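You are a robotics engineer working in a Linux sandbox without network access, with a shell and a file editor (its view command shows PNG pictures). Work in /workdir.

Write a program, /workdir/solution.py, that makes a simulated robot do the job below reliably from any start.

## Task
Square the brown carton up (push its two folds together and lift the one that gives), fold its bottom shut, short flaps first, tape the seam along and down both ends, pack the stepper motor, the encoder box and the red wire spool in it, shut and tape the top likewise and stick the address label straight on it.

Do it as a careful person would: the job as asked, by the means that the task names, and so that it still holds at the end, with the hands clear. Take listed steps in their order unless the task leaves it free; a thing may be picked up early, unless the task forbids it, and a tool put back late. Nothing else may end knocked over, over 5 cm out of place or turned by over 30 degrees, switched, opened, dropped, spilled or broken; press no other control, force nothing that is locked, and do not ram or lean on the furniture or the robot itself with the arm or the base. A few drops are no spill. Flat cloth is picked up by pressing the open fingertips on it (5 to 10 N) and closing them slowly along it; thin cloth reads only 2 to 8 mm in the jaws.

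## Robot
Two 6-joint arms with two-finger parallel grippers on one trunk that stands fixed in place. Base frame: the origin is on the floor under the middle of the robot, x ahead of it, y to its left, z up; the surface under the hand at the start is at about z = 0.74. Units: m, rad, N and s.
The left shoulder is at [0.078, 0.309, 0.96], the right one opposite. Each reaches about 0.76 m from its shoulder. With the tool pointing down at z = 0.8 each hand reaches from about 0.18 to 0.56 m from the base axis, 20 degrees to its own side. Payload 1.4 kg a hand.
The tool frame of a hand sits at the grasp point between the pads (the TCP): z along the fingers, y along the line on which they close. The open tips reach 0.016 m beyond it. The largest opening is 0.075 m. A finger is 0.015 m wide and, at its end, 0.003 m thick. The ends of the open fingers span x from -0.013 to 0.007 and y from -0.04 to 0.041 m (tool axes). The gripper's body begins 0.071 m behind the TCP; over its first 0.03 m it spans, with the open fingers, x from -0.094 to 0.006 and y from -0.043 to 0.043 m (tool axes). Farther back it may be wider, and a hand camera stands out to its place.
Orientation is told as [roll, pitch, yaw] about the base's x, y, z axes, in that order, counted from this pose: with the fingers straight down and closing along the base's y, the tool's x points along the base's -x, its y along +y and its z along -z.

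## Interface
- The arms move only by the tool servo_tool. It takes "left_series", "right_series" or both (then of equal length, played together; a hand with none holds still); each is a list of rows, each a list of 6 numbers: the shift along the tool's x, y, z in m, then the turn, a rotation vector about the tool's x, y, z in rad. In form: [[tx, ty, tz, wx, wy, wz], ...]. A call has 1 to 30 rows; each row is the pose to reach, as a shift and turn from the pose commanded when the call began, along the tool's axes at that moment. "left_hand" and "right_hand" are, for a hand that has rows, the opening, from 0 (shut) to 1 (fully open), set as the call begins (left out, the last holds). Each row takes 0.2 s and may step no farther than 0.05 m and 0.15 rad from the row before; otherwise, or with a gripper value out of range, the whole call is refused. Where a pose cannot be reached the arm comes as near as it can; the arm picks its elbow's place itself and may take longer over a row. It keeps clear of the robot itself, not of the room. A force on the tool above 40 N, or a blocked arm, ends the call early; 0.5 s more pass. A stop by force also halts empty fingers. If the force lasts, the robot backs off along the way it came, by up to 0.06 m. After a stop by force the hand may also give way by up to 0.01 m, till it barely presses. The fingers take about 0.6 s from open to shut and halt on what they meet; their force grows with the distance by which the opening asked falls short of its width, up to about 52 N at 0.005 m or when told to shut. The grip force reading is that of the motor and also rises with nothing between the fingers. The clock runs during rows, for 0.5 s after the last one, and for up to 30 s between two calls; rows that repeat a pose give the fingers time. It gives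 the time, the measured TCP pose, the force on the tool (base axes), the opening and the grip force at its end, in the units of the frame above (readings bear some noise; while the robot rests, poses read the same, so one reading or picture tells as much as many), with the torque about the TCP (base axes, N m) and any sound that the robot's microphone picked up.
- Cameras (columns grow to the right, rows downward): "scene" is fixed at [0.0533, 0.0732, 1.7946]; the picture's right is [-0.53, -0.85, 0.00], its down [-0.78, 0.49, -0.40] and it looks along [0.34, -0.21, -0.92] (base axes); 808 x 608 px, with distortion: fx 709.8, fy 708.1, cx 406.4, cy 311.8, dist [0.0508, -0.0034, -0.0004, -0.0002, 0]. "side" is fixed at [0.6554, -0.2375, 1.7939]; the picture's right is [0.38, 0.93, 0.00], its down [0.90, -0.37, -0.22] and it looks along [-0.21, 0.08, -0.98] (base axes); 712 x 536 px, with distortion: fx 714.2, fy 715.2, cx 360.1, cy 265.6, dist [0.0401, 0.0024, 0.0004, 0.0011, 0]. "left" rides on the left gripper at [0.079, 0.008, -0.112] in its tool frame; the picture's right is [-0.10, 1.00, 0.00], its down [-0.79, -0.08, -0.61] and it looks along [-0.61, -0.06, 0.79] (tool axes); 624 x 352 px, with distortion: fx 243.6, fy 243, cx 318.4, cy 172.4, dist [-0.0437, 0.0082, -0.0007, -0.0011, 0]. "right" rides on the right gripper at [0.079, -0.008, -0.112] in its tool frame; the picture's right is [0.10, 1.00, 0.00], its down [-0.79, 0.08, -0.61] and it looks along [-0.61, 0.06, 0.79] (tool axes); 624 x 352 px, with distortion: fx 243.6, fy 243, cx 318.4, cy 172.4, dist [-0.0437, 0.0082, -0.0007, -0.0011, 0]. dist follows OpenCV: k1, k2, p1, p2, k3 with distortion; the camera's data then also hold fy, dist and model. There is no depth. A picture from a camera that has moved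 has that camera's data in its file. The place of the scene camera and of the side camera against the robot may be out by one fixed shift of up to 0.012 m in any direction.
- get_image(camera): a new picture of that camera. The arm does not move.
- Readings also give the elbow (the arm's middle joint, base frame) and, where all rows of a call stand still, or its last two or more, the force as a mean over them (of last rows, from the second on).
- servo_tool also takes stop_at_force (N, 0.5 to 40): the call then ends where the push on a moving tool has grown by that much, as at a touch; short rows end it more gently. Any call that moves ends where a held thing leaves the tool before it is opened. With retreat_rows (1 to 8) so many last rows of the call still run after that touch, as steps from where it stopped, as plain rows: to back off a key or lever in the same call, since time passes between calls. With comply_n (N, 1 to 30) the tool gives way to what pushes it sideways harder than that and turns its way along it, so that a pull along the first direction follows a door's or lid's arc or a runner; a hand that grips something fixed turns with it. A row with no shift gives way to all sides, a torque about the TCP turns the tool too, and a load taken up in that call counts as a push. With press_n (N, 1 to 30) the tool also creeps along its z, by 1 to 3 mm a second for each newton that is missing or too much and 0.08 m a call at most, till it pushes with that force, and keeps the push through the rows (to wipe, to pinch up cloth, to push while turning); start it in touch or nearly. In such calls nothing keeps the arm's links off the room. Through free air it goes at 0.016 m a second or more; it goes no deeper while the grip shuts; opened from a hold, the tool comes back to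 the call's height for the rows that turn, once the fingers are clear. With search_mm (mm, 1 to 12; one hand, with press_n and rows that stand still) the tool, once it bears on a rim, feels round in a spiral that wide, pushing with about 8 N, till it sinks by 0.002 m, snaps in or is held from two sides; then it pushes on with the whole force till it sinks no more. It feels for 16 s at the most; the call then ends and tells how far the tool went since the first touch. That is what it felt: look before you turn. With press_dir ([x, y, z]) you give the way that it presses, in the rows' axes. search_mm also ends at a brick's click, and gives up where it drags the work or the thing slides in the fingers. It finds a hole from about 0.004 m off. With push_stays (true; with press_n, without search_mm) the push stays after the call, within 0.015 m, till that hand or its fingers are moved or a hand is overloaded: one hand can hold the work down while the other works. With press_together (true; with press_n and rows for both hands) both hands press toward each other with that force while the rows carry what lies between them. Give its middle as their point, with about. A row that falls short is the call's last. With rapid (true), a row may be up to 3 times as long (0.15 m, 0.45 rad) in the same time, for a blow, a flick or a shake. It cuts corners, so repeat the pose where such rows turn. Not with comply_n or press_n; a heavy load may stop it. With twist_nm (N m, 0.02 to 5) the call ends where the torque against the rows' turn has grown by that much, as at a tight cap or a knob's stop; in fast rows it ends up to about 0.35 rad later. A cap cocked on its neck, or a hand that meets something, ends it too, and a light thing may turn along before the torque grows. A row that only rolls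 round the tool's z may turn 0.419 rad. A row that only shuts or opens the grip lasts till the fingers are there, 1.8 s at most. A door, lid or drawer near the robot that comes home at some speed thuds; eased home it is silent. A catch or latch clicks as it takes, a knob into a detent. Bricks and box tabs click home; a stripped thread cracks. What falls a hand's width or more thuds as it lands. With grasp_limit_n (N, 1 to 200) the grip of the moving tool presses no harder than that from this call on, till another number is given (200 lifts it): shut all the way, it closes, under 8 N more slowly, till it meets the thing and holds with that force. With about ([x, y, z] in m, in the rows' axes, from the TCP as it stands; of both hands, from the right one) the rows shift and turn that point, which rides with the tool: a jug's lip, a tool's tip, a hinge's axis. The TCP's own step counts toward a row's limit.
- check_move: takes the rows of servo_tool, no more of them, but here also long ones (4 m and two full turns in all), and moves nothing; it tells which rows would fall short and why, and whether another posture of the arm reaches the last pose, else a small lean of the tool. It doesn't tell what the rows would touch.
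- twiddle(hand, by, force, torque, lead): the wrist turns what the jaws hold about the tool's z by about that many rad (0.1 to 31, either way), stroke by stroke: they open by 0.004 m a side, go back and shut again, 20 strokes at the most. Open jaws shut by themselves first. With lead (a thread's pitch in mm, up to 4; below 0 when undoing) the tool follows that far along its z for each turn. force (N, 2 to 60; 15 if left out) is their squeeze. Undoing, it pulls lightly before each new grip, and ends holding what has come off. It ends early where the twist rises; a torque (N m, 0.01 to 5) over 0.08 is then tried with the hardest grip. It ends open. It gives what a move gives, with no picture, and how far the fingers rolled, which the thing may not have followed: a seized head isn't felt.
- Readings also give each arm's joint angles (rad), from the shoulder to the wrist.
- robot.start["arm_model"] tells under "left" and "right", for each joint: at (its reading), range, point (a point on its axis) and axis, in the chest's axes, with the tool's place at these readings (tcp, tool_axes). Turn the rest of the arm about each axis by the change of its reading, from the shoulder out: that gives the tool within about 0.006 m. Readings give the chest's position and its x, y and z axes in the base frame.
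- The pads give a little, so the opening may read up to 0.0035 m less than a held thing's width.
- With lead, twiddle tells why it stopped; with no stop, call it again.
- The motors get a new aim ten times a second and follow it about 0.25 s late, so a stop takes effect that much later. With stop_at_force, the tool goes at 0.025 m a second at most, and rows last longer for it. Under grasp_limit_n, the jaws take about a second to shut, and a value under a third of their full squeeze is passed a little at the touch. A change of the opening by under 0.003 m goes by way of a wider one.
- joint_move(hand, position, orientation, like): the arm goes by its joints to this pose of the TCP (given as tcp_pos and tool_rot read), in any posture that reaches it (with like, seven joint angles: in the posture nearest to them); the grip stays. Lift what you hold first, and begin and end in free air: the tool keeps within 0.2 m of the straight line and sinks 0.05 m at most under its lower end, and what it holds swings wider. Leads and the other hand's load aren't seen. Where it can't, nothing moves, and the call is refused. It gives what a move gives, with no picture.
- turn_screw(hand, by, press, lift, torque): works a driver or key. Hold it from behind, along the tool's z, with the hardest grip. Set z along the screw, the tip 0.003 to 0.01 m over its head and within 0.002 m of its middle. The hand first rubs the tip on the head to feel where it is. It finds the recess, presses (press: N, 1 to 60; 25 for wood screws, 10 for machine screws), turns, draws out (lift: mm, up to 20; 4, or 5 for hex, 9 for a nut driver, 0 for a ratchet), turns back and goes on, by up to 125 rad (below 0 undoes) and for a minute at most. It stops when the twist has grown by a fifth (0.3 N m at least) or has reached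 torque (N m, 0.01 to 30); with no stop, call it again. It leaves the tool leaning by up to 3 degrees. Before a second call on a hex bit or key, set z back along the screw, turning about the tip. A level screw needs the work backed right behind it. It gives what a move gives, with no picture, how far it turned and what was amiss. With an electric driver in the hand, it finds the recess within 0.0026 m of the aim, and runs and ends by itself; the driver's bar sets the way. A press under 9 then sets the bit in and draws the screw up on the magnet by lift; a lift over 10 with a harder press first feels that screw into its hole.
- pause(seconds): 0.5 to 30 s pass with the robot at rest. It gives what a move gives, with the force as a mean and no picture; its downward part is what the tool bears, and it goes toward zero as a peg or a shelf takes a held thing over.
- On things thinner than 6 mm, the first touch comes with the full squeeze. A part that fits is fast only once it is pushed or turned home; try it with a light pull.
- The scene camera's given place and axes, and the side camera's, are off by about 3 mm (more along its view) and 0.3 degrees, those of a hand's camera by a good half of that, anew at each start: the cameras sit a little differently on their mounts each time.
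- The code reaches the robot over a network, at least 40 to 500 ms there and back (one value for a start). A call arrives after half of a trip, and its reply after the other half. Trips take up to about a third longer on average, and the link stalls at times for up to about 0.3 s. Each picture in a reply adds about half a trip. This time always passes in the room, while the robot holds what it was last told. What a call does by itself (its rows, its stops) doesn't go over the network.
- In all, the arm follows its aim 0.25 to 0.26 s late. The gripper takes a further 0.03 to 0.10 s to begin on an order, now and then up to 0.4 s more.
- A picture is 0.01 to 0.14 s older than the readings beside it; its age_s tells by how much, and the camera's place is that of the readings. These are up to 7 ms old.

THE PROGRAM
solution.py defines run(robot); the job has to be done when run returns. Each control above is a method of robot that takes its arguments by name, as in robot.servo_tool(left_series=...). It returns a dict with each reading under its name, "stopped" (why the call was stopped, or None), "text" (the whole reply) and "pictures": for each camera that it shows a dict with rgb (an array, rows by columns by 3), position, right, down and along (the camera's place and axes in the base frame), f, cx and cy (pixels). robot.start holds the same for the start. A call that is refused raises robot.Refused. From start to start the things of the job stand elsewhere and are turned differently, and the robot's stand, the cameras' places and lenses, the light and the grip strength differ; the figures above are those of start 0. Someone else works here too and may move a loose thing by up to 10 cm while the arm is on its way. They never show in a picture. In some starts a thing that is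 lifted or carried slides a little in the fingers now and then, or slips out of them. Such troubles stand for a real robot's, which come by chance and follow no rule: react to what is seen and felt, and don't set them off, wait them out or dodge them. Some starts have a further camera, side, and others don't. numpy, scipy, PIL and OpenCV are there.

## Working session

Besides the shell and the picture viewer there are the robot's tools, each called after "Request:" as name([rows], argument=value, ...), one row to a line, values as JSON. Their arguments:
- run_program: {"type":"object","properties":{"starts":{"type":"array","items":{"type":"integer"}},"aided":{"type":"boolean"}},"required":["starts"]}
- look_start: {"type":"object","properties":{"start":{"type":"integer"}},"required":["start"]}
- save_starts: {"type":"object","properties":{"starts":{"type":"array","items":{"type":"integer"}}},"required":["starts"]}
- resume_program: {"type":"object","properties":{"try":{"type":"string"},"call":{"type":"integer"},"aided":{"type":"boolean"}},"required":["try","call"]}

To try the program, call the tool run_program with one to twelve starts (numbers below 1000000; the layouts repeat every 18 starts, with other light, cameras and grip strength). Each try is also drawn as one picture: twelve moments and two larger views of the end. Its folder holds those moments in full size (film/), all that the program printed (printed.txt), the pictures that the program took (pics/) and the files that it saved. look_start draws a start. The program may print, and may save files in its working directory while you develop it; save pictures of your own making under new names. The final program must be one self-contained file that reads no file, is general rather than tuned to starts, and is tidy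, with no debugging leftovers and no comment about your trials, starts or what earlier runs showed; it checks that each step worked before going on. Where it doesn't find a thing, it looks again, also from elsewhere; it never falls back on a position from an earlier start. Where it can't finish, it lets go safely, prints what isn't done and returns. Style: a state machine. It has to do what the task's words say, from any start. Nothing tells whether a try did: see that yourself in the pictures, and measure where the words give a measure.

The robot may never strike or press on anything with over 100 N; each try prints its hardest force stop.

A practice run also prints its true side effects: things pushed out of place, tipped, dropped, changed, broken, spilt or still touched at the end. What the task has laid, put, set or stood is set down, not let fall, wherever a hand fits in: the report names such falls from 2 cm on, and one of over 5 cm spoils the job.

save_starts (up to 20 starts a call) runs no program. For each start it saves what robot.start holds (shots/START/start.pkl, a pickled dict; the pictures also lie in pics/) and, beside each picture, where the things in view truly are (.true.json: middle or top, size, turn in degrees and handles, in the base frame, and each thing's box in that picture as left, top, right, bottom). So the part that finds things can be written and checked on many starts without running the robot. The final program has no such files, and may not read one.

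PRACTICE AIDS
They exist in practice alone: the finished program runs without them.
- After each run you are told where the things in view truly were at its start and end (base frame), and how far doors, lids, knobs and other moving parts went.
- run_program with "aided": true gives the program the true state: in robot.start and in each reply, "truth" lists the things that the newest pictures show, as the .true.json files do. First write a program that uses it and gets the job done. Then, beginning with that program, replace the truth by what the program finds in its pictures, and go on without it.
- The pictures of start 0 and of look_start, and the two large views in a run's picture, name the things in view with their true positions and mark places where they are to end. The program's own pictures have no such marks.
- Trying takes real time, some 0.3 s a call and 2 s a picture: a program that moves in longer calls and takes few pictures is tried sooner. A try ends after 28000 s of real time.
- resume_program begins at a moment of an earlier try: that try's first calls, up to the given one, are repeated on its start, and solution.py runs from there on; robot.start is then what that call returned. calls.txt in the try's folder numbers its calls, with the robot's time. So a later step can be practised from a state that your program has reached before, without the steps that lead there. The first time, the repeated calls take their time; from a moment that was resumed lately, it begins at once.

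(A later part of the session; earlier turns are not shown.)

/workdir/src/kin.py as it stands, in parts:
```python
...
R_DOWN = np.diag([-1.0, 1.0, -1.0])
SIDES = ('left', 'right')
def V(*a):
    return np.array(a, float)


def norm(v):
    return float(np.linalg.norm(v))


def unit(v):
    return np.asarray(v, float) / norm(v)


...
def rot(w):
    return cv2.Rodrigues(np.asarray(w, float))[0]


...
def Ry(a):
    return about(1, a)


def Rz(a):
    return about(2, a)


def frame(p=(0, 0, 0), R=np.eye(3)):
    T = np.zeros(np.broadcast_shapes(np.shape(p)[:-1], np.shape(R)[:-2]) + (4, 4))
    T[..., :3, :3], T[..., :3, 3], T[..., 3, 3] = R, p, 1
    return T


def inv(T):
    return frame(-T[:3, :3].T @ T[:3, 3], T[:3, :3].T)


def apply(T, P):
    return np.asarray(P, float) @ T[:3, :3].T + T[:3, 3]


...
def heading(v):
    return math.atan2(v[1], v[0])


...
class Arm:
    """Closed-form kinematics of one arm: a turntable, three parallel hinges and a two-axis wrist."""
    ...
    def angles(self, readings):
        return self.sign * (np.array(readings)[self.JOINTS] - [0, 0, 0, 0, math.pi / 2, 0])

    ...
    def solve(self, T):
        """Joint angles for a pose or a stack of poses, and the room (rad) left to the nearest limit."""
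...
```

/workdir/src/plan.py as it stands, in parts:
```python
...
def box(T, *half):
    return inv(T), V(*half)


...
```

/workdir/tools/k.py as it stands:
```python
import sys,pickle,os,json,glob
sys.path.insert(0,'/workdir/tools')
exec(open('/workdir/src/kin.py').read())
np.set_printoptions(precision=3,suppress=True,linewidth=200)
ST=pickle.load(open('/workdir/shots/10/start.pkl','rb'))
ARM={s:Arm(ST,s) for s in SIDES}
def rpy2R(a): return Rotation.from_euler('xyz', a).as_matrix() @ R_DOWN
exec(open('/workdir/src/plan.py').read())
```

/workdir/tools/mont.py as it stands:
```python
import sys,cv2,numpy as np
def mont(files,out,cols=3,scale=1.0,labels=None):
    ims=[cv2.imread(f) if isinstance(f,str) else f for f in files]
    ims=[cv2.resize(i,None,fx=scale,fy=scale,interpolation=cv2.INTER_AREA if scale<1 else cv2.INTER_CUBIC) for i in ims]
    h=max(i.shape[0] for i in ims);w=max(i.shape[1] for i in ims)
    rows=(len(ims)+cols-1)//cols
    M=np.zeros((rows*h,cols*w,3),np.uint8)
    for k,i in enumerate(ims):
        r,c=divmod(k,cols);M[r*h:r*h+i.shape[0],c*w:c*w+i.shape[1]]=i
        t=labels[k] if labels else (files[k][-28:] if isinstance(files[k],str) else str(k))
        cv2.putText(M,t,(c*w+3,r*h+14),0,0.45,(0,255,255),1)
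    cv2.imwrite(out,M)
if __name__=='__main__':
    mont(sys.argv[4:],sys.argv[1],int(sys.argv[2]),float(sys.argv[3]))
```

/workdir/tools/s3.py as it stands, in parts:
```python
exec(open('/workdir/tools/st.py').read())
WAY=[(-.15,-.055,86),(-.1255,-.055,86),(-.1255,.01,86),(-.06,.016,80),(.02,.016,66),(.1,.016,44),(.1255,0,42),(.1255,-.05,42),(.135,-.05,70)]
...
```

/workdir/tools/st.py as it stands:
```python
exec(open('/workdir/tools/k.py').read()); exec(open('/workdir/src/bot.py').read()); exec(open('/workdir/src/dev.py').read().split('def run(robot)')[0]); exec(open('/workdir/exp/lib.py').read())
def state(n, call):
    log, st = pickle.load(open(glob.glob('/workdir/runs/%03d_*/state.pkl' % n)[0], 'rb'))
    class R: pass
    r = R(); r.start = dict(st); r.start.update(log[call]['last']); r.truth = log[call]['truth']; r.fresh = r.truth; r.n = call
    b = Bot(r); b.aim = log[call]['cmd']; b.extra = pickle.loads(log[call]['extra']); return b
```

Request:
run_program(starts=[9,13,5], aided=true)

```text
start 9: the program ran to its end; ended at 106 s after 56 calls; force stops 0; side effects: none; picture: runs/028_start9/film.png
truly, at the start (base frame, m): brown carton middle [0.445, -0.132, 0.742], turned -93.0 degrees; stepper motor middle [0.292, 0.22, 0.77], turned 103.0 degrees; brown carton inside top [0.405, -0.13, 0.823], turned -93.0 degrees; encoder box middle [0.417, 0.087, 0.762], turned -56.0 degrees; red wire spool middle [0.305, 0.139, 0.759], turned -20.0 degrees; address label middle [0.563, 0.111, 0.815], turned -90.0 degrees; brown carton front bottom flap middle [0.358, -0.128, 0.742], turned to 0.0 degrees (shut 90.0, open 0.0); brown carton left bottom flap middle [0.364, -0.098, 0.748], turned to 0.0 degrees (shut 90.0, open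 0.0); brown carton back bottom flap middle [0.351, -0.288, 0.751], turned to 0.0 degrees (shut 90.0, open 0.0); brown carton left wall middle [0.446, -0.102, 0.748], turned to 2.0 degrees (shut 90.0, open 0.0); brown carton right bottom flap middle [0.353, -0.318, 0.745], turned to -0.0 degrees (shut 90.0, open 0.0); brown carton back wall middle [0.437, -0.292, 0.751], turned to 178.0 degrees (shut 90.0, open 0.0); brown carton right wall middle [0.436, -0.322, 0.745], turned to 2.0 degrees (shut 90.0, open 0.0); brown carton left top flap middle [0.528, -0.106, 0.748], turned to 0.0 degrees (shut 90.0, open 0.0); brown carton front top flap middle [0.531, -0.136, 0.742], turned to 0.0 degrees (shut 90.0, open 0.0); brown carton back top flap middle [0.523, -0.296, 0.751], turned to 0.0 degrees (shut 90.0, open 0.0)
truly, at the end (base frame, m): brown carton middle [0.445, -0.132, 0.742], turned -93.0 degrees; stepper motor middle [0.292, 0.22, 0.77], turned 103.0 degrees; brown carton inside top [0.405, -0.13, 0.823], turned -93.0 degrees; encoder box middle [0.417, 0.087, 0.762], turned -56.0 degrees; red wire spool middle [0.305, 0.139, 0.759], turned -20.0 degrees; address label middle [0.563, 0.111, 0.815], turned -90.0 degrees; red tape gun middle [0.444, -0.511, 0.769], turned 10.0 degrees; brown carton right bottom flap middle [0.353, -0.318, 0.745], turned to -0.0 degrees (shut 90.0, open 0.0); brown carton back bottom flap middle [0.351, -0.288, 0.751], turned to 0.0 degrees (shut 90.0, open 0.0); brown carton right wall middle [0.436, -0.322, 0.745], turned to 2.0 degrees (shut 90.0, open 0.0); brown carton back wall middle [0.437, -0.292, 0.751], turned to 178.0 degrees (shut 90.0, open 0.0); brown carton right top flap middle [0.518, -0.326, 0.745], turned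 to -0.0 degrees (shut 90.0, open 0.0)
truly, parts that move: brown carton front bottom flap turns from 90 (shut) to 0 (open) degrees: 0 at the start, 0 to 0 on the way, 0 at the end; brown carton left bottom flap turns from 90 (shut) to 0 (open) degrees: 0 at the start, 0 to 0 on the way, 0 at the end; brown carton back bottom flap turns from 90 (shut) to 0 (open) degrees: 0 at the start, 0 to 0 on the way, 0 at the end; brown carton left wall turns from 90 (shut) to 0 (open) degrees: 2 at the start, 2 to 2 on the way, 2 at the end; brown carton right bottom flap turns from 90 (shut) to 0 (open) degrees: -0 at the start, -0 to -0 on the way, -0 at the end; brown carton back wall turns from 90 (shut) to 0 (open) degrees: 178 at the start, 178 to 178 on the way, 178 at the end; brown carton right wall turns from 90 (shut) to 0 (open) degrees: 2 at the start, 2 to 2 on the way, 2 at the end; brown carton left top flap turns from 90 (shut) to 0 (open) degrees: 0 at the start, 0 to 0 on the way, 0 at the end
left 157
right 601
#37 NOTE right hand out of reach, approached as far as the arm can: row 15 (row 15: the arm would meet the robot's body; short by 0.004 m and 0.035 rad)
real 138 s

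start 13: the program ran to its end; ended at 97 s after 55 calls; force stops 0; side effects: none; picture: runs/028_start13/film.png
truly, at the start (base frame, m): brown carton middle [0.411, -0.183, 0.742], turned -87.0 degrees; stepper motor middle [0.516, 0.013, 0.77], turned -65.0 degrees; brown carton inside top [0.371, -0.185, 0.823], turned -87.0 degrees; encoder box middle [0.559, 0.105, 0.762], turned 74.0 degrees; red wire spool middle [0.399, 0.015, 0.759], turned -20.0 degrees; address label middle [0.663, -0.031, 0.815], turned -88.0 degrees; brown carton left bottom flap middle [0.327, -0.158, 0.748], turned to 0.0 degrees (shut 90.0, open 0.0); brown carton front bottom flap middle [0.325, -0.188, 0.742], turned to 0.0 degrees (shut 90.0, open 0.0); brown carton left wall middle [0.409, -0.153, 0.748], turned to 2.0 degrees (shut 90.0, open 0.0); brown carton back bottom flap middle [0.334, -0.348, 0.751], turned to 0.0 degrees (shut 90.0, open 0.0); brown carton left top flap middle [0.491, -0.148, 0.748], turned to 0.0 degrees (shut 90.0, open 0.0); brown carton back wall middle [0.421, -0.342, 0.751], turned to 178.0 degrees (shut 90.0, open 0.0); brown carton right bottom flap middle [0.34, -0.377, 0.745], turned to -0.0 degrees (shut 90.0, open 0.0); brown carton front top flap middle [0.497, -0.178, 0.742], turned to 0.0 degrees (shut 90.0, open 0.0); brown carton right wall middle [0.422, -0.373, 0.745], turned to 2.0 degrees (shut 90.0, open 0.0); brown carton back top flap middle [0.507, -0.337, 0.751], turned to 0.0 degrees (shut 90.0, open 0.0)
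truly, at the end (base frame, m): brown carton middle [0.411, -0.183, 0.742], turned -87.0 degrees; stepper motor middle [0.516, 0.013, 0.77], turned -65.0 degrees; brown carton inside top [0.371, -0.185, 0.823], turned -87.0 degrees; encoder box middle [0.559, 0.105, 0.762], turned 74.0 degrees; red wire spool middle [0.399, 0.015, 0.759], turned -20.0 degrees; address label middle [0.663, -0.031, 0.815], turned -88.0 degrees; brown carton right bottom flap middle [0.34, -0.377, 0.745], turned to -0.0 degrees (shut 90.0, open 0.0); brown carton back bottom flap middle [0.334, -0.348, 0.751], turned to 0.0 degrees (shut 90.0, open 0.0); brown carton right wall middle [0.422, -0.373, 0.745], turned to 2.0 degrees (shut 90.0, open 0.0); brown carton back wall middle [0.421, -0.342, 0.751], turned to 178.0 degrees (shut 90.0, open 0.0); brown carton right top flap middle [0.505, -0.368, 0.745], turned to -0.0 degrees (shut 90.0, open 0.0); red tape gun middle [0.544, -0.611, 0.769], turned 10.0 degrees; brown carton back top flap middle [0.507, -0.337, 0.751], turned to 0.0 degrees (shut 90.0, open 0.0); brown carton front bottom flap middle [0.325, -0.188, 0.742], turned to 0.0 degrees (shut 90.0, open 0.0)
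truly, parts that move: brown carton left bottom flap turns from 90 (shut) to 0 (open) degrees: 0 at the start, 0 to 0 on the way, 0 at the end; brown carton front bottom flap turns from 90 (shut) to 0 (open) degrees: 0 at the start, 0 to 0 on the way, 0 at the end; brown carton left wall turns from 90 (shut) to 0 (open) degrees: 2 at the start, 2 to 2 on the way, 2 at the end; brown carton back bottom flap turns from 90 (shut) to 0 (open) degrees: 0 at the start, 0 to 0 on the way, 0 at the end; brown carton left top flap turns from 90 (shut) to 0 (open) degrees: 0 at the start, 0 to 0 on the way, 0 at the end; brown carton back wall turns from 90 (shut) to 0 (open) degrees: 178 at the start, 178 to 178 on the way, 178 at the end; brown carton right bottom flap turns from 90 (shut) to 0 (open) degrees: -0 at the start, -0 to -0 on the way, -0 at the end; brown carton front top flap turns from 90 (shut) to 0 (open) degrees: 0 at the start, 0 to 0 on the way, 0 at the end
left 114
right 666
#36 NOTE right hand out of reach, approached as far as the arm can: row 2 (row 2: the arm would meet the robot's body; short by 0.007 m and 0.122 rad)
#46 NOTE right hand out of reach, approached as far as the arm can: row 3 (row 3: the arm would meet the robot's body; short by 0.008 m and 0.122 rad)
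#48 NOTE right hand out of reach, approached as far as the arm can: row 1 (row 1: the arm would meet the robot's body; short by 0.005 m and 0.122 rad)
#50 NOTE right hand out of reach, approached as far as the arm can: row 1 (row 1: the arm would meet the robot's body; short by 0.005 m and 0.087 rad)
#52 NOTE right hand out of reach, approached as far as the arm can: row 1 (row 1: the arm would meet the robot's body; short by 0.001 m and 0.07 rad)
real 133 s

start 5: the program ran to its end; ended at 128 s after 56 calls; force stops 0; side effects: none; picture: runs/028_start5/film.png
truly, at the start (base frame, m): brown carton middle [0.48, -0.173, 0.742], turned -96.0 degrees; stepper motor middle [0.556, 0.174, 0.77], turned -166.0 degrees; brown carton inside top [0.441, -0.169, 0.823], turned -96.0 degrees; encoder box middle [0.445, 0.126, 0.762], turned -138.0 degrees; red wire spool middle [0.588, 0.006, 0.759], turned -85.0 degrees; address label middle [0.7, 0.055, 0.815], turned -89.0 degrees; brown carton front bottom flap middle [0.394, -0.164, 0.742], turned to 0.0 degrees (shut 90.0, open 0.0); brown carton back bottom flap middle [0.377, -0.323, 0.751], turned to 0.0 degrees (shut 90.0, open 0.0); brown carton left bottom flap middle [0.401, -0.134, 0.748], turned to 0.0 degrees (shut 90.0, open 0.0); brown carton right bottom flap middle [0.377, -0.353, 0.745], turned to -0.0 degrees (shut 90.0, open 0.0); brown carton back wall middle [0.463, -0.332, 0.751], turned to 178.0 degrees (shut 90.0, open 0.0); brown carton left wall middle [0.483, -0.143, 0.748], turned to 2.0 degrees (shut 90.0, open 0.0); brown carton left top flap middle [0.565, -0.152, 0.748], turned to 0.0 degrees (shut 90.0, open 0.0); brown carton front top flap middle [0.566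, -0.183, 0.742], turned to 0.0 degrees (shut 90.0, open 0.0); brown carton back top flap middle [0.548, -0.342, 0.751], turned to 0.0 degrees (shut 90.0, open 0.0)
truly, at the end (base frame, m): brown carton middle [0.48, -0.173, 0.742], turned -96.0 degrees; stepper motor middle [0.556, 0.174, 0.77], turned -166.0 degrees; brown carton inside top [0.441, -0.169, 0.823], turned -96.0 degrees; encoder box middle [0.445, 0.126, 0.762], turned -138.0 degrees; red wire spool middle [0.588, 0.006, 0.759], turned -85.0 degrees; address label middle [0.7, 0.055, 0.815], turned -89.0 degrees; brown carton right bottom flap middle [0.377, -0.353, 0.745], turned to -0.0 degrees (shut 90.0, open 0.0); brown carton back bottom flap middle [0.377, -0.323, 0.751], turned to 0.0 degrees (shut 90.0, open 0.0); brown carton right wall middle [0.459, -0.362, 0.745], turned to 2.0 degrees (shut 90.0, open 0.0); brown carton back wall middle [0.463, -0.332, 0.751], turned to 178.0 degrees (shut 90.0, open 0.0); red tape gun middle [0.544, -0.561, 0.769], turned 10.0 degrees; brown carton back top flap middle [0.548, -0.342, 0.751], turned to 0.0 degrees (shut 90.0, open 0.0)
truly, parts that move: brown carton front bottom flap turns from 90 (shut) to 0 (open) degrees: 0 at the start, 0 to 0 on the way, 0 at the end; brown carton back bottom flap turns from 90 (shut) to 0 (open) degrees: 0 at the start, 0 to 0 on the way, 0 at the end; brown carton left bottom flap turns from 90 (shut) to 0 (open) degrees: 0 at the start, 0 to 0 on the way, 0 at the end; brown carton right bottom flap turns from 90 (shut) to 0 (open) degrees: -0 at the start, -0 to -0 on the way, -0 at the end; brown carton back wall turns from 90 (shut) to 0 (open) degrees: 178 at the start, 178 to 178 on the way, 178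 at the end; brown carton left wall turns from 90 (shut) to 0 (open) degrees: 2 at the start, 2 to 2 on the way, 2 at the end; brown carton left top flap turns from 90 (shut) to 0 (open) degrees: 0 at the start, 0 to 0 on the way, 0 at the end; brown carton front top flap turns from 90 (shut) to 0 (open) degrees: 0 at the start, 0 to 0 on the way, 0 at the end
left 100
right 591
#51 NOTE right hand out of reach, approached as far as the arm can: row 1 (row 1: the arm would meet the robot's body; short by 0.01 m and 0.122 rad)
#53 NOTE right hand out of reach, approached as far as the arm can: row 1 (row 1: the arm would meet the robot's body; short by 0.002 m and 0.07 rad)
real 152 s
```

```bash
cd /workdir; ls runs | tail -3; python3 tools/mont.py v/a.png 6 .52 $(ls runs/028*/pics/*t.png | grep -v 000_)
```

```text
028_start13
028_start5
028_start9
```

View /workdir/v/a.png

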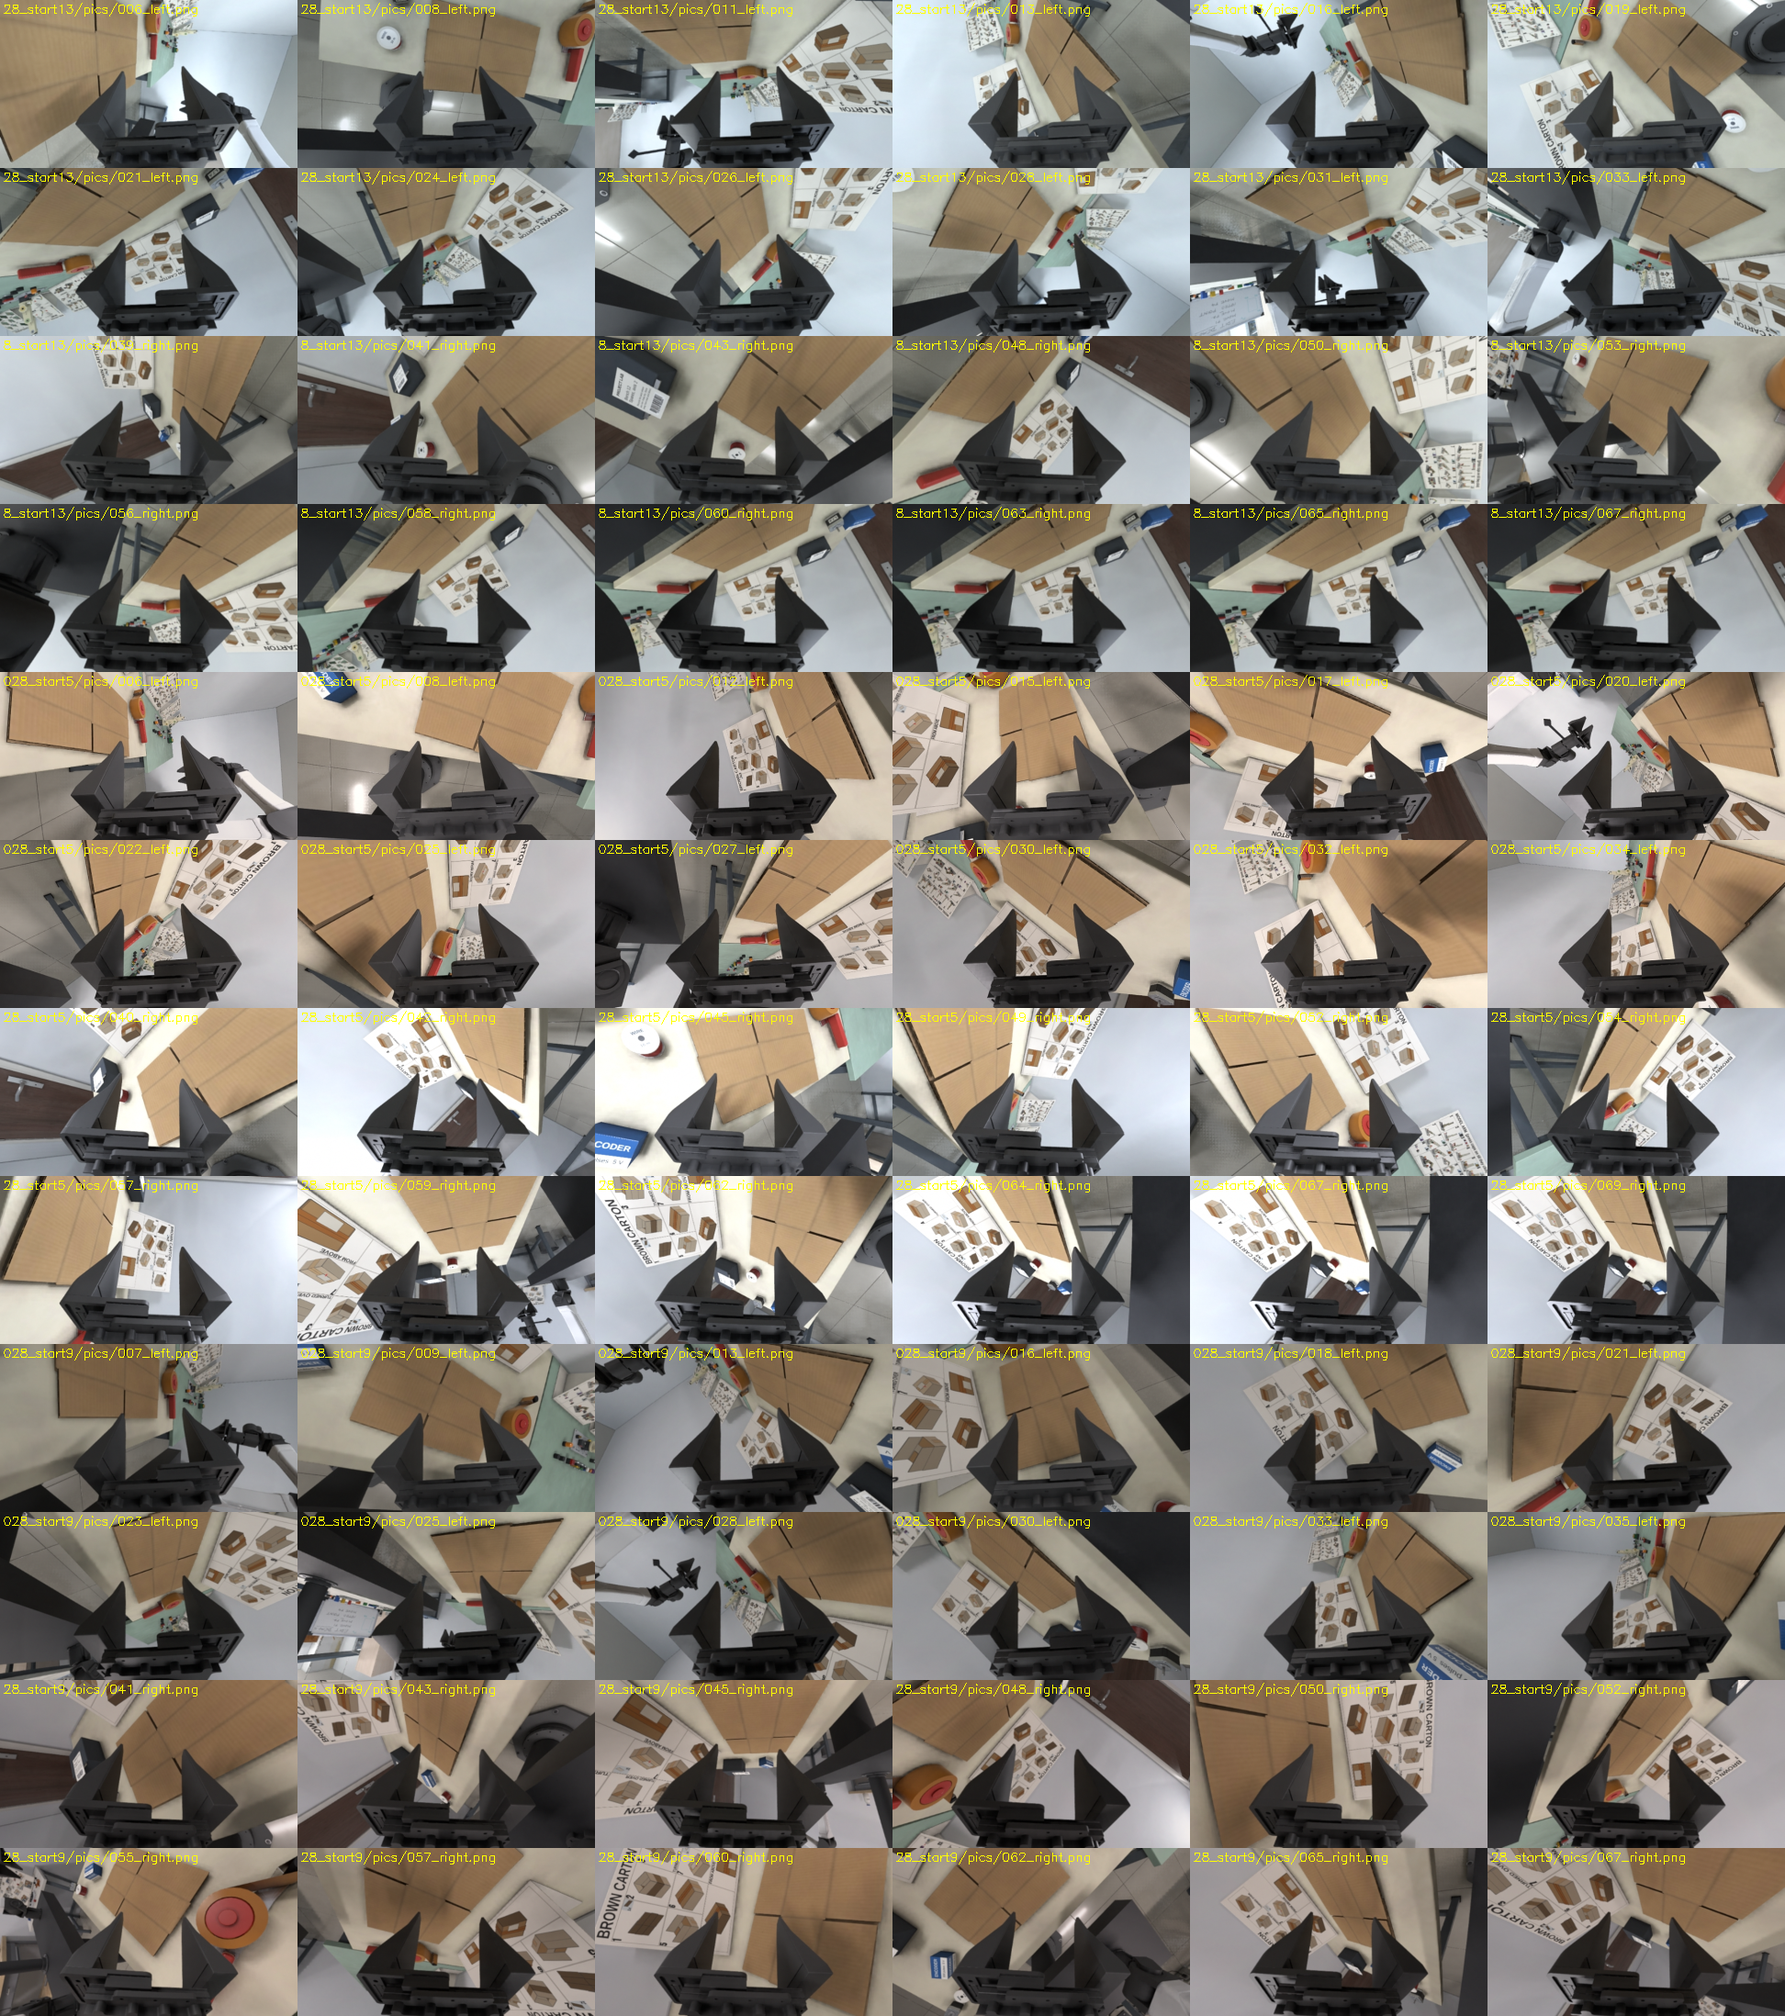

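```bash
cd /workdir
cat > src/see.py <<'E'


def solid(T, *half):
    """Points along the edges of a box."""
    half = V(*half)
    points = []
    for k in range(3):
        along = np.linspace(-1, 1, 2 + int(half[k] / 0.02))
        points += [np.roll([t, a, b], k) for t in along for a in (-1, 1) for b in (-1, 1)]
    return apply(T, np.array(points) * half)


def drum(T, radius, half):
    """Points on the rims of a cylinder that stands along z."""
    a = np.linspace(0, 2 * math.pi, 25)[1:]
    return apply(T, [(radius * math.cos(t), radius * math.sin(t), z) for t in a for z in (-half, half)])


def sample(image, uv):
    uv = np.asarray(uv, np.float32)
    return cv2.remap(image, uv[..., 0], uv[..., 1], cv2.INTER_LINEAR, borderMode=cv2.BORDER_REPLICATE)


class View:
    """A picture without its distortion, and what the robot itself hides in it."""

    def __init__(self, picture):
        self.K = np.array([[picture['f'], 0, picture['cx']], [0, picture.get('fy', picture['f']), picture['cy']], [0, 0, 1]])
        dist = np.array(picture.get('dist', np.zeros(5)), float)
        self.rgb = cv2.undistort(picture['rgb'], self.K, dist)
        self.hidden = (cv2.undistort(np.full(self.rgb.shape[:2], 255, np.uint8), self.K, dist) < 250).astype(np.float32)
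        self.hidden[[0, -1]] = self.hidden[:, [0, -1]] = 1
        self.pose = frame(picture['position'], np.array([picture['right'], picture['down'], picture['along']]).T)
        log = np.log(cv2.GaussianBlur(self.rgb.astype(np.float32), (0, 0), 0.6) + 4)
        self.colour = np.dstack([log[..., 0] - log[..., 1], log[..., 1] - log[..., 2], log.mean(2)])

    def project(self, points, pose=None):
        p = apply(inv(self.pose if pose is None else pose), points)
        return (p / np.maximum(p[..., 2:], 0.005)) @ self.K[:2].T, p[..., 2]

    def hull(self, points):
        """The points of a convex part that make its outline, by number, and their pixels."""
        uv, depth = self.project(points)
        ahead = np.flatnonzero(depth > 0.015)
        if len(ahead) < 3:
            return ahead[:0], uv[:0]
        order = ahead[cv2.convexHull(uv[ahead].astype(np.float32), returnPoints=False)[:, 0]]
        return order, uv[order]

    def mask(self, parts):
        mask = np.zeros(self.hidden.shape, np.uint8)
        for uv in (self.hull(part)[1] for part in parts):
            if len(uv):
                cv2.fillConvexPoly(mask, np.round(16 * uv).astype(np.int32), 1, shift=4)
        return mask

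    def hide(self, parts, margin=3):
        self.hidden = np.maximum(self.hidden, cv2.dilate(self.mask(parts), np.ones((2 * margin + 1,) * 2)))

    def outline(self, parts, spacing=5):
        """Places on the outline of the parts: as blends (i, j, t) of their points, with pixels and outward normals."""
        mask, found, first = self.mask(parts).astype(np.float32), [], 0
        for part in parts:
            order, uv = self.hull(part)
            if len(uv) >= 3:
                side = np.roll(uv, -1, 0) - uv
                length = np.maximum(np.linalg.norm(side, axis=1), 1e-6)
                ends = np.cumsum(length)
                along = np.arange(spacing / 2, ends[-1], spacing)
                k = np.searchsorted(ends, along)
                t = 1 - (ends[k] - along) / length[k]
                i, j = order[k], np.roll(order, -1)[k]
                depth = self.project(part)[1]
                blend = t * depth[i] / (t * depth[i] + (1 - t) * depth[j])
                found.append(np.c_[first + i, first + j, blend, uv[k] + t[:, None] * side[k], side[k, ::-1] * [1, -1] / length[k, None]])
            first += len(part)
        found = np.concatenate(found + [np.zeros((0, 7))])
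        if len(found):
            beyond = (found[:, 3:5] + 2.5 * found[:, 5:])[None]
            found = found[(sample(mask, beyond)[0] < 0.3) & (sample(self.hidden, found[None, :, 3:5])[0] == 0)]
        return found


def borders(view, places, likeness, reach):
    """How far outwards from each place the thing really ends, and how plainly (0 to 1)."""
    width = max(3, reach // 4)
    steps = np.arange(-reach - width, reach + width + 1)
    uv = places[:, None, 3:5] + steps[:, None] * places[:, None, 5:]
    like, hidden = sample(likeness, uv), sample(view.hidden, uv)
    slope = np.arange(-width, width + 1)
    kernel = (-np.sign(slope) * (width + 1 - abs(slope))).astype(np.float32)[None]
    step = cv2.filter2D(like, -1, kernel / kernel.clip(0).sum())[:, width:-width]
    step *= cv2.blur(hidden, (2 * width + 1, 1))[:, width:-width] < 0.01
    offsets = steps[width:-width]
    best = (step * (1 - 0.4 * (offsets / reach) ** 2)).argmax(1).clip(1, 2 * reach - 1)
    before, peak, after = (step[np.arange(len(step)), best + k] for k in (-1, 0, 1))
    fine = np.clip(0.5 * (after - before) / np.maximum(2 * peak - before - after, 1e-3), -1, 1)
    return offsets[best] + fine, np.clip(2.5 * (peak - 0.2), 0, 1)


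def fit(views, scene, guess, spread, likeness, reaches=(24, 16, 10, 6, 4)):
    """The numbers, near their guess, with which the outlines of scene(numbers) lie on those in the views.

    scene gives the convex parts of the thing and the pose of each view. Also returned: the share of the outline that was found.
    """
    x, spread = V(*guess), V(*spread)
    for reach in reaches:
        parts, poses = scene(x)
        marks = []
        for view, pose in zip(views, poses):
            view.pose = pose
            places = view.outline(parts)
            offset, weight = borders(view, places, likeness(view, parts), reach) if len(places) else (np.zeros(0),) * 2
            marks.append((places, places[:, 3:5] + offset[:, None] * places[:, 5:], weight))
        weight = np.concatenate([w for _, _, w in marks])

        def misses(x):
            parts, poses = scene(x)
            points, out = np.concatenate(parts), []
            for view, pose, (places, goal, _) in zip(views, poses, marks):
                i, j, t = places[:, 0].astype(int), places[:, 1].astype(int), places[:, 2:3]
                out.append(((view.project((1 - t) * points[i] + t * points[j], pose)[0] - goal) * places[:, 5:]).sum(1))
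            return np.concatenate(out)
        miss = misses(x)
        J = np.array([misses(x + 1e-2 * d) - miss for d in np.diag(spread)]).T / 1e-2
        change = np.zeros(len(x))
        for scale in np.geomspace(reach, max(0.7, reach / 6), 6):
            w = weight / (1 + ((miss + J @ change) / scale) ** 2) ** 2 / (3 * scale) ** 2
            information = (J.T * w) @ J + np.eye(len(x))
            change = -np.linalg.solve(information, (J.T * w) @ miss + (x - guess) / spread)
        x = x + change * spread
    for view, pose in zip(views, scene(x)[1]):
        view.pose = pose
    good = (np.abs(misses(x)) < 2) & (weight > 0.2)
    return x, good.sum() / max(len(good), 20), information


def like_card(view, parts):
    """Cardboard is warmer than all that lies around it."""
    warmth = view.colour[..., 0] + view.colour[..., 1]
    return np.clip(warmth / 0.45, -0.5, 2.2) - 3 * np.clip(view.colour[..., 0] - view.colour[..., 1] - 0.15, 0, 0.3)


def own_hand(opening):
    """Fingers and body of the hand in its tool frame."""
    blade = [(.008, .017, .004), (-.009, .017, .004), (-.046, -.027, .014), (-.096, -.047, .024), (-.096, -.06, .024), (.008, -.06, .024)]
    fingers = [np.array([(x, s * (opening / 2 + y), z) for x, z, thick in blade for y in (-.001, thick)]) for s in (-1, 1)]
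    return fingers + [solid(frame([-.044, 0, -.069]), .052, .05, .014)]
E
cat > tools/vis.py <<'E'
exec(open('/workdir/tools/st.py').read()); exec(open('/workdir/src/see.py').read())
import json
def load(f):
    c=json.load(open(f[:-4]+'.json')); c['rgb']=cv2.imread(f)[:,:,::-1].copy(); return c
def draw(view,parts,col=(0,255,0),im=None,gain=None):
    if im is None:
        im=view.rgb[:,:,::-1].astype(np.float32); im=np.clip(im*(gain or 130/im.mean()),0,255); im[view.hidden>0]=im[view.hidden>0]*.6+[80,0,0]; im=im.astype(np.uint8).copy()
    for p in view.outline(parts,4): cv2.circle(im,(int(round(p[3])),int(round(p[4]))),0,col,-1)
    return im
def sheet(ims,cols,scale=1,name='/workdir/v/a.png'):
    h=max(i.shape[0] for i in ims); w=max(i.shape[1] for i in ims)
    ims=[cv2.copyMakeBorder(i,0,h-i.shape[0],0,w-i.shape[1],0) for i in ims]; ims+=[ims[0]*0]*(-len(ims)%cols)
    cv2.imwrite(name,cv2.resize(np.vstack([np.hstack(ims[i:i+cols]) for i in range(0,len(ims),cols)]),None,fx=scale,fy=scale,interpolation=cv2.INTER_AREA if scale<1 else cv2.INTER_CUBIC))
def label(im,t): return cv2.putText(im,str(t),(3,16),0,.6,(0,255,255),2)
E
head -12 runs/028_start9/calls.txt | cut -c1-200; cat runs/028_start9/pics/007_left.json | head -40 | tr -d '\n '; ls runs/028_start9/pics | head -20 | tr '\n' ' '
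```

```text
1 3.5 s servo_tool
2 8.0 s servo_tool
3 14.6 s servo_tool
4 15.4 s servo_tool
5 15.5 s get_image
6 17.6 s servo_tool
7 17.7 s get_image
8 24.3 s servo_tool
9 25.8 s servo_tool
10 25.9 s get_image
11 29.5 s servo_tool
12 29.6 s get_image
{"position":[0.3206,0.0678,1.0013],"right":[-0.0313,-0.4226,0.9058],"down":[-0.9952,0.0972,0.0111],"along":[-0.0927,-0.9011,-0.4236],"f":243.6,"cx":318.4,"cy":172.4,"fy":243.0,"dist":[-0.0437,0.0082,-0.0007,-0.0011,0],"model":"radial","age_s":0.042}000_left.json 000_left.png 000_right.json 000_right.png 000_scene.json 000_scene.png 000_side.json 000_side.png 007_left.json 007_left.png 009_left.json 009_left.png 013_left.json 013_left.png 016_left.json 016_left.png 018_left.json 018_left.png 021_left.json 021_left.png 
```

```bash
cd /workdir; cat > tools/cal1.py <<'E'
exec(open('/workdir/tools/vis.py').read())
out=[]; ims=[]
for d in sorted(glob.glob('runs/028_*')):
    log,st=pickle.load(open(d+'/state.pkl','rb')); T=log[max(log)]['truth']
    calls=[int(l.split()[0]) for l in open(d+'/calls.txt') if 'get_image' in l]
    files=[f for f in sorted(glob.glob(d+'/pics/*.png')) if '000_' not in f]
    bw,lw=T['back wall'],T['left wall']; u=unit((np.array(bw['pivot'])-lw['pivot'])*[1,1,0]); C=np.array(bw['pivot'])-.19*u
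    F=frame([C[0],C[1],.74],Rz(heading(-u)))
    parts=[solid(F@frame([-.08,0,.0107]),.11,.1255,.0018),solid(F@frame([.08,0,.0018]),.11,.1255,.0018),solid(F@frame([.11,0,.008],Ry(.035)),.08,.1255,.0018),solid(F@frame([-.11,0,.0045],Ry(.035)),.08,.1255,.0018)]
    for n,f in zip(calls,files):
        side=f.split('_')[-1][:-4]
        if side not in SIDES: continue
        now=log[n]['last']; arm=Arm(st,side); q=arm.angles(now[side+'_joint angles'])
        H=frame(now[side+'_tcp_pos'],Rotation.from_euler('xyz',now[side+'_tool_rot']).as_matrix()@R_DOWN)
        v=View(load(f)); v.hide([apply(H,p) for p in own_hand(now[side+'_finger_gap'])]); K=inv(H)@v.pose
        scene=lambda x:(parts,[frame(H[:3,3]+x[:3],rot(x[3:])@H[:3,:3])@K])
        sp=V(.008,.008,.008,.07,.07,.07)
        x,share,I=fit([v],scene,np.zeros(6),sp,like_card,(36,30,24,16,10,6,4,4))
        sd=np.sqrt(np.diag(np.linalg.inv(I)))*sp
        aim=log[n]['cmd'][side]
        out.append(dict(start=d,side=side,q=q,H=H,x=x,I=(I-np.eye(6))/np.outer(sp,sp),share=share,f=f,aim=aim,qa=arm.solve(aim)[0],qb=arm.angles(log[n-2]['last'][side+'_joint angles'])))
        ims.append(label(draw(v,parts),'%.2f'%share))
        if 'start9' in d: print(side[0],np.degrees(q).round().astype(int),(x[:3]*1e3).round().astype(int),np.degrees(x[3:]).round(1),'%.2f'%share,(sd[:3]*1e3).round(),np.degrees(sd[3:]).round(1))
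pickle.dump(out,open('v/cal.pkl','wb')); sheet(ims[48:60],3)
E
time python3 tools/cal1.py
```

```text
l [-63   9 148 -47  -7  97] [0 0 0] [ 0.   0.1 -0.6] 0.34 [7. 8. 8.] [4.  1.9 0.3]
l [-71  52  52  48 -35  85] [ 2  3 -3] [ 6.4  0.4 -1.9] 0.55 [7. 7. 4.] [1.3 1.6 0.6]
l [-42  10 136 -32  29 -50] [ 0  8 -1] [6.4 1.2 0.9] 0.46 [8. 2. 7.] [1.  1.7 0.6]
l [ -26   44   89   18   55 -109] [-1  1 -4] [2.9 3.4 0.3] 0.90 [6. 5. 4.] [0.9 1.5 0.4]
l [ -50   44   41   54   -2 -103] [-1  1 -4] [ 4.2  3.4 -1.6] 0.69 [7. 7. 4.] [1.  1.2 0.6]
l [-69  63  37  57 -51  -7] [ 0  0 -1] [ 0.8 -0.3 -0.5] 0.37 [6. 8. 7.] [1.7 2.5 0.6]
l [-53  10 111  23   0  42] [ 1  1 -7] [4.8 4.2 0.8] 0.92 [3. 7. 5.] [0.7 0.9 0.3]
l [-29  43  65  70  35  75] [-1 13 -5] [1.5 3.4 0.6] 0.70 [5. 2. 4.] [0.6 0.8 0.5]
l [-34  42  74  40  56   1] [-2  2 -5] [3.2 3.8 1.2] 0.96 [5. 7. 4.] [0.7 1.2 0.6]
l [ -71   15  120    8  -19 -100] [-1  4 -4] [5.7 4.1 2.5] 0.77 [3. 6. 5.] [0.5 0.6 0.8]
l [ -24   33  134  -69   56 -100] [-1  8 -2] [ 4.1  1.7 -0.6] 0.71 [5. 2. 7.] [1.  1.5 0.4]
l [-19  47 103 -40  79 -79] [-1  8 -4] [ 2.   2.2 -0.7] 0.61 [5. 3. 7.] [0.9 0.9 0.6]
r [ 45  -7 163 -23  37 -96] [5 0 1] [-0.4 -0.2  1.5] 0.50 [6. 8. 8.] [4.  2.1 0.6]
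r [ -15  -62  162   43  -21 -105] [ 2  1 -1] [0.8 3.1 0.7] 0.87 [2. 7. 7.] [1.  0.8 0.5]
r [ -26   37   74   79  -32 -105] [ 0  2 -2] [3.1 0.4 0.1] 0.94 [5. 6. 1.] [0.4 1.2 0.4]
r [-47 -12 138  56 -65 -31] [7 2 1] [ 3.9 -0.2  0.3] 0.76 [1. 3. 5.] [0.4 0.7 0.5]
r [-18   3 155 -31 -42  88] [ 7 -1 -2] [-2.   2.2  0.5] 0.72 [5. 8. 6.] [2.2 1.6 0.3]
r [ 50 -44 157  32  27 102] [-1 -1 -2] [-2.9  4.3  0.6] 0.72 [2. 7. 7.] [0.5 0.8 0.8]
r [-47  36  94  74 -46 106] [5 6 0] [ 3.7 -0.8 -0.5] 0.86 [3. 1. 2.] [0.2 0.7 0.3]
r [29 38 72 67 19 98] [-3 -2 -3] [-0.9  3.8  1.1] 0.65 [4. 6. 1.] [0.6 1.  0.4]
r [ 46  54  65  72  59 -28] [ 1  0 -6] [-1.6  0.6 -1.3] 0.63 [7. 8. 2.] [0.6 1.9 0.2]
r [ 40  -8 115  74  26 -88] [ 1 -1 -6] [-3.   3.3  0.3] 0.91 [4. 6. 3.] [1.  0.8 0.2]
r [ 28 -53 159  32  23 -33] [ 1  1 -4] [-1.6  4.6  0.2] 0.92 [1. 5. 6.] [0.5 0.8 0.7]
r [ -4   1 132   9 -27 -76] [ 0  1 -5] [-0.4  1.   2.6] 0.64 [6. 6. 5.] [1.3 1.6 0.8]
real	0m10.769s
user	0m10.404s
sys	0m0.778s
```

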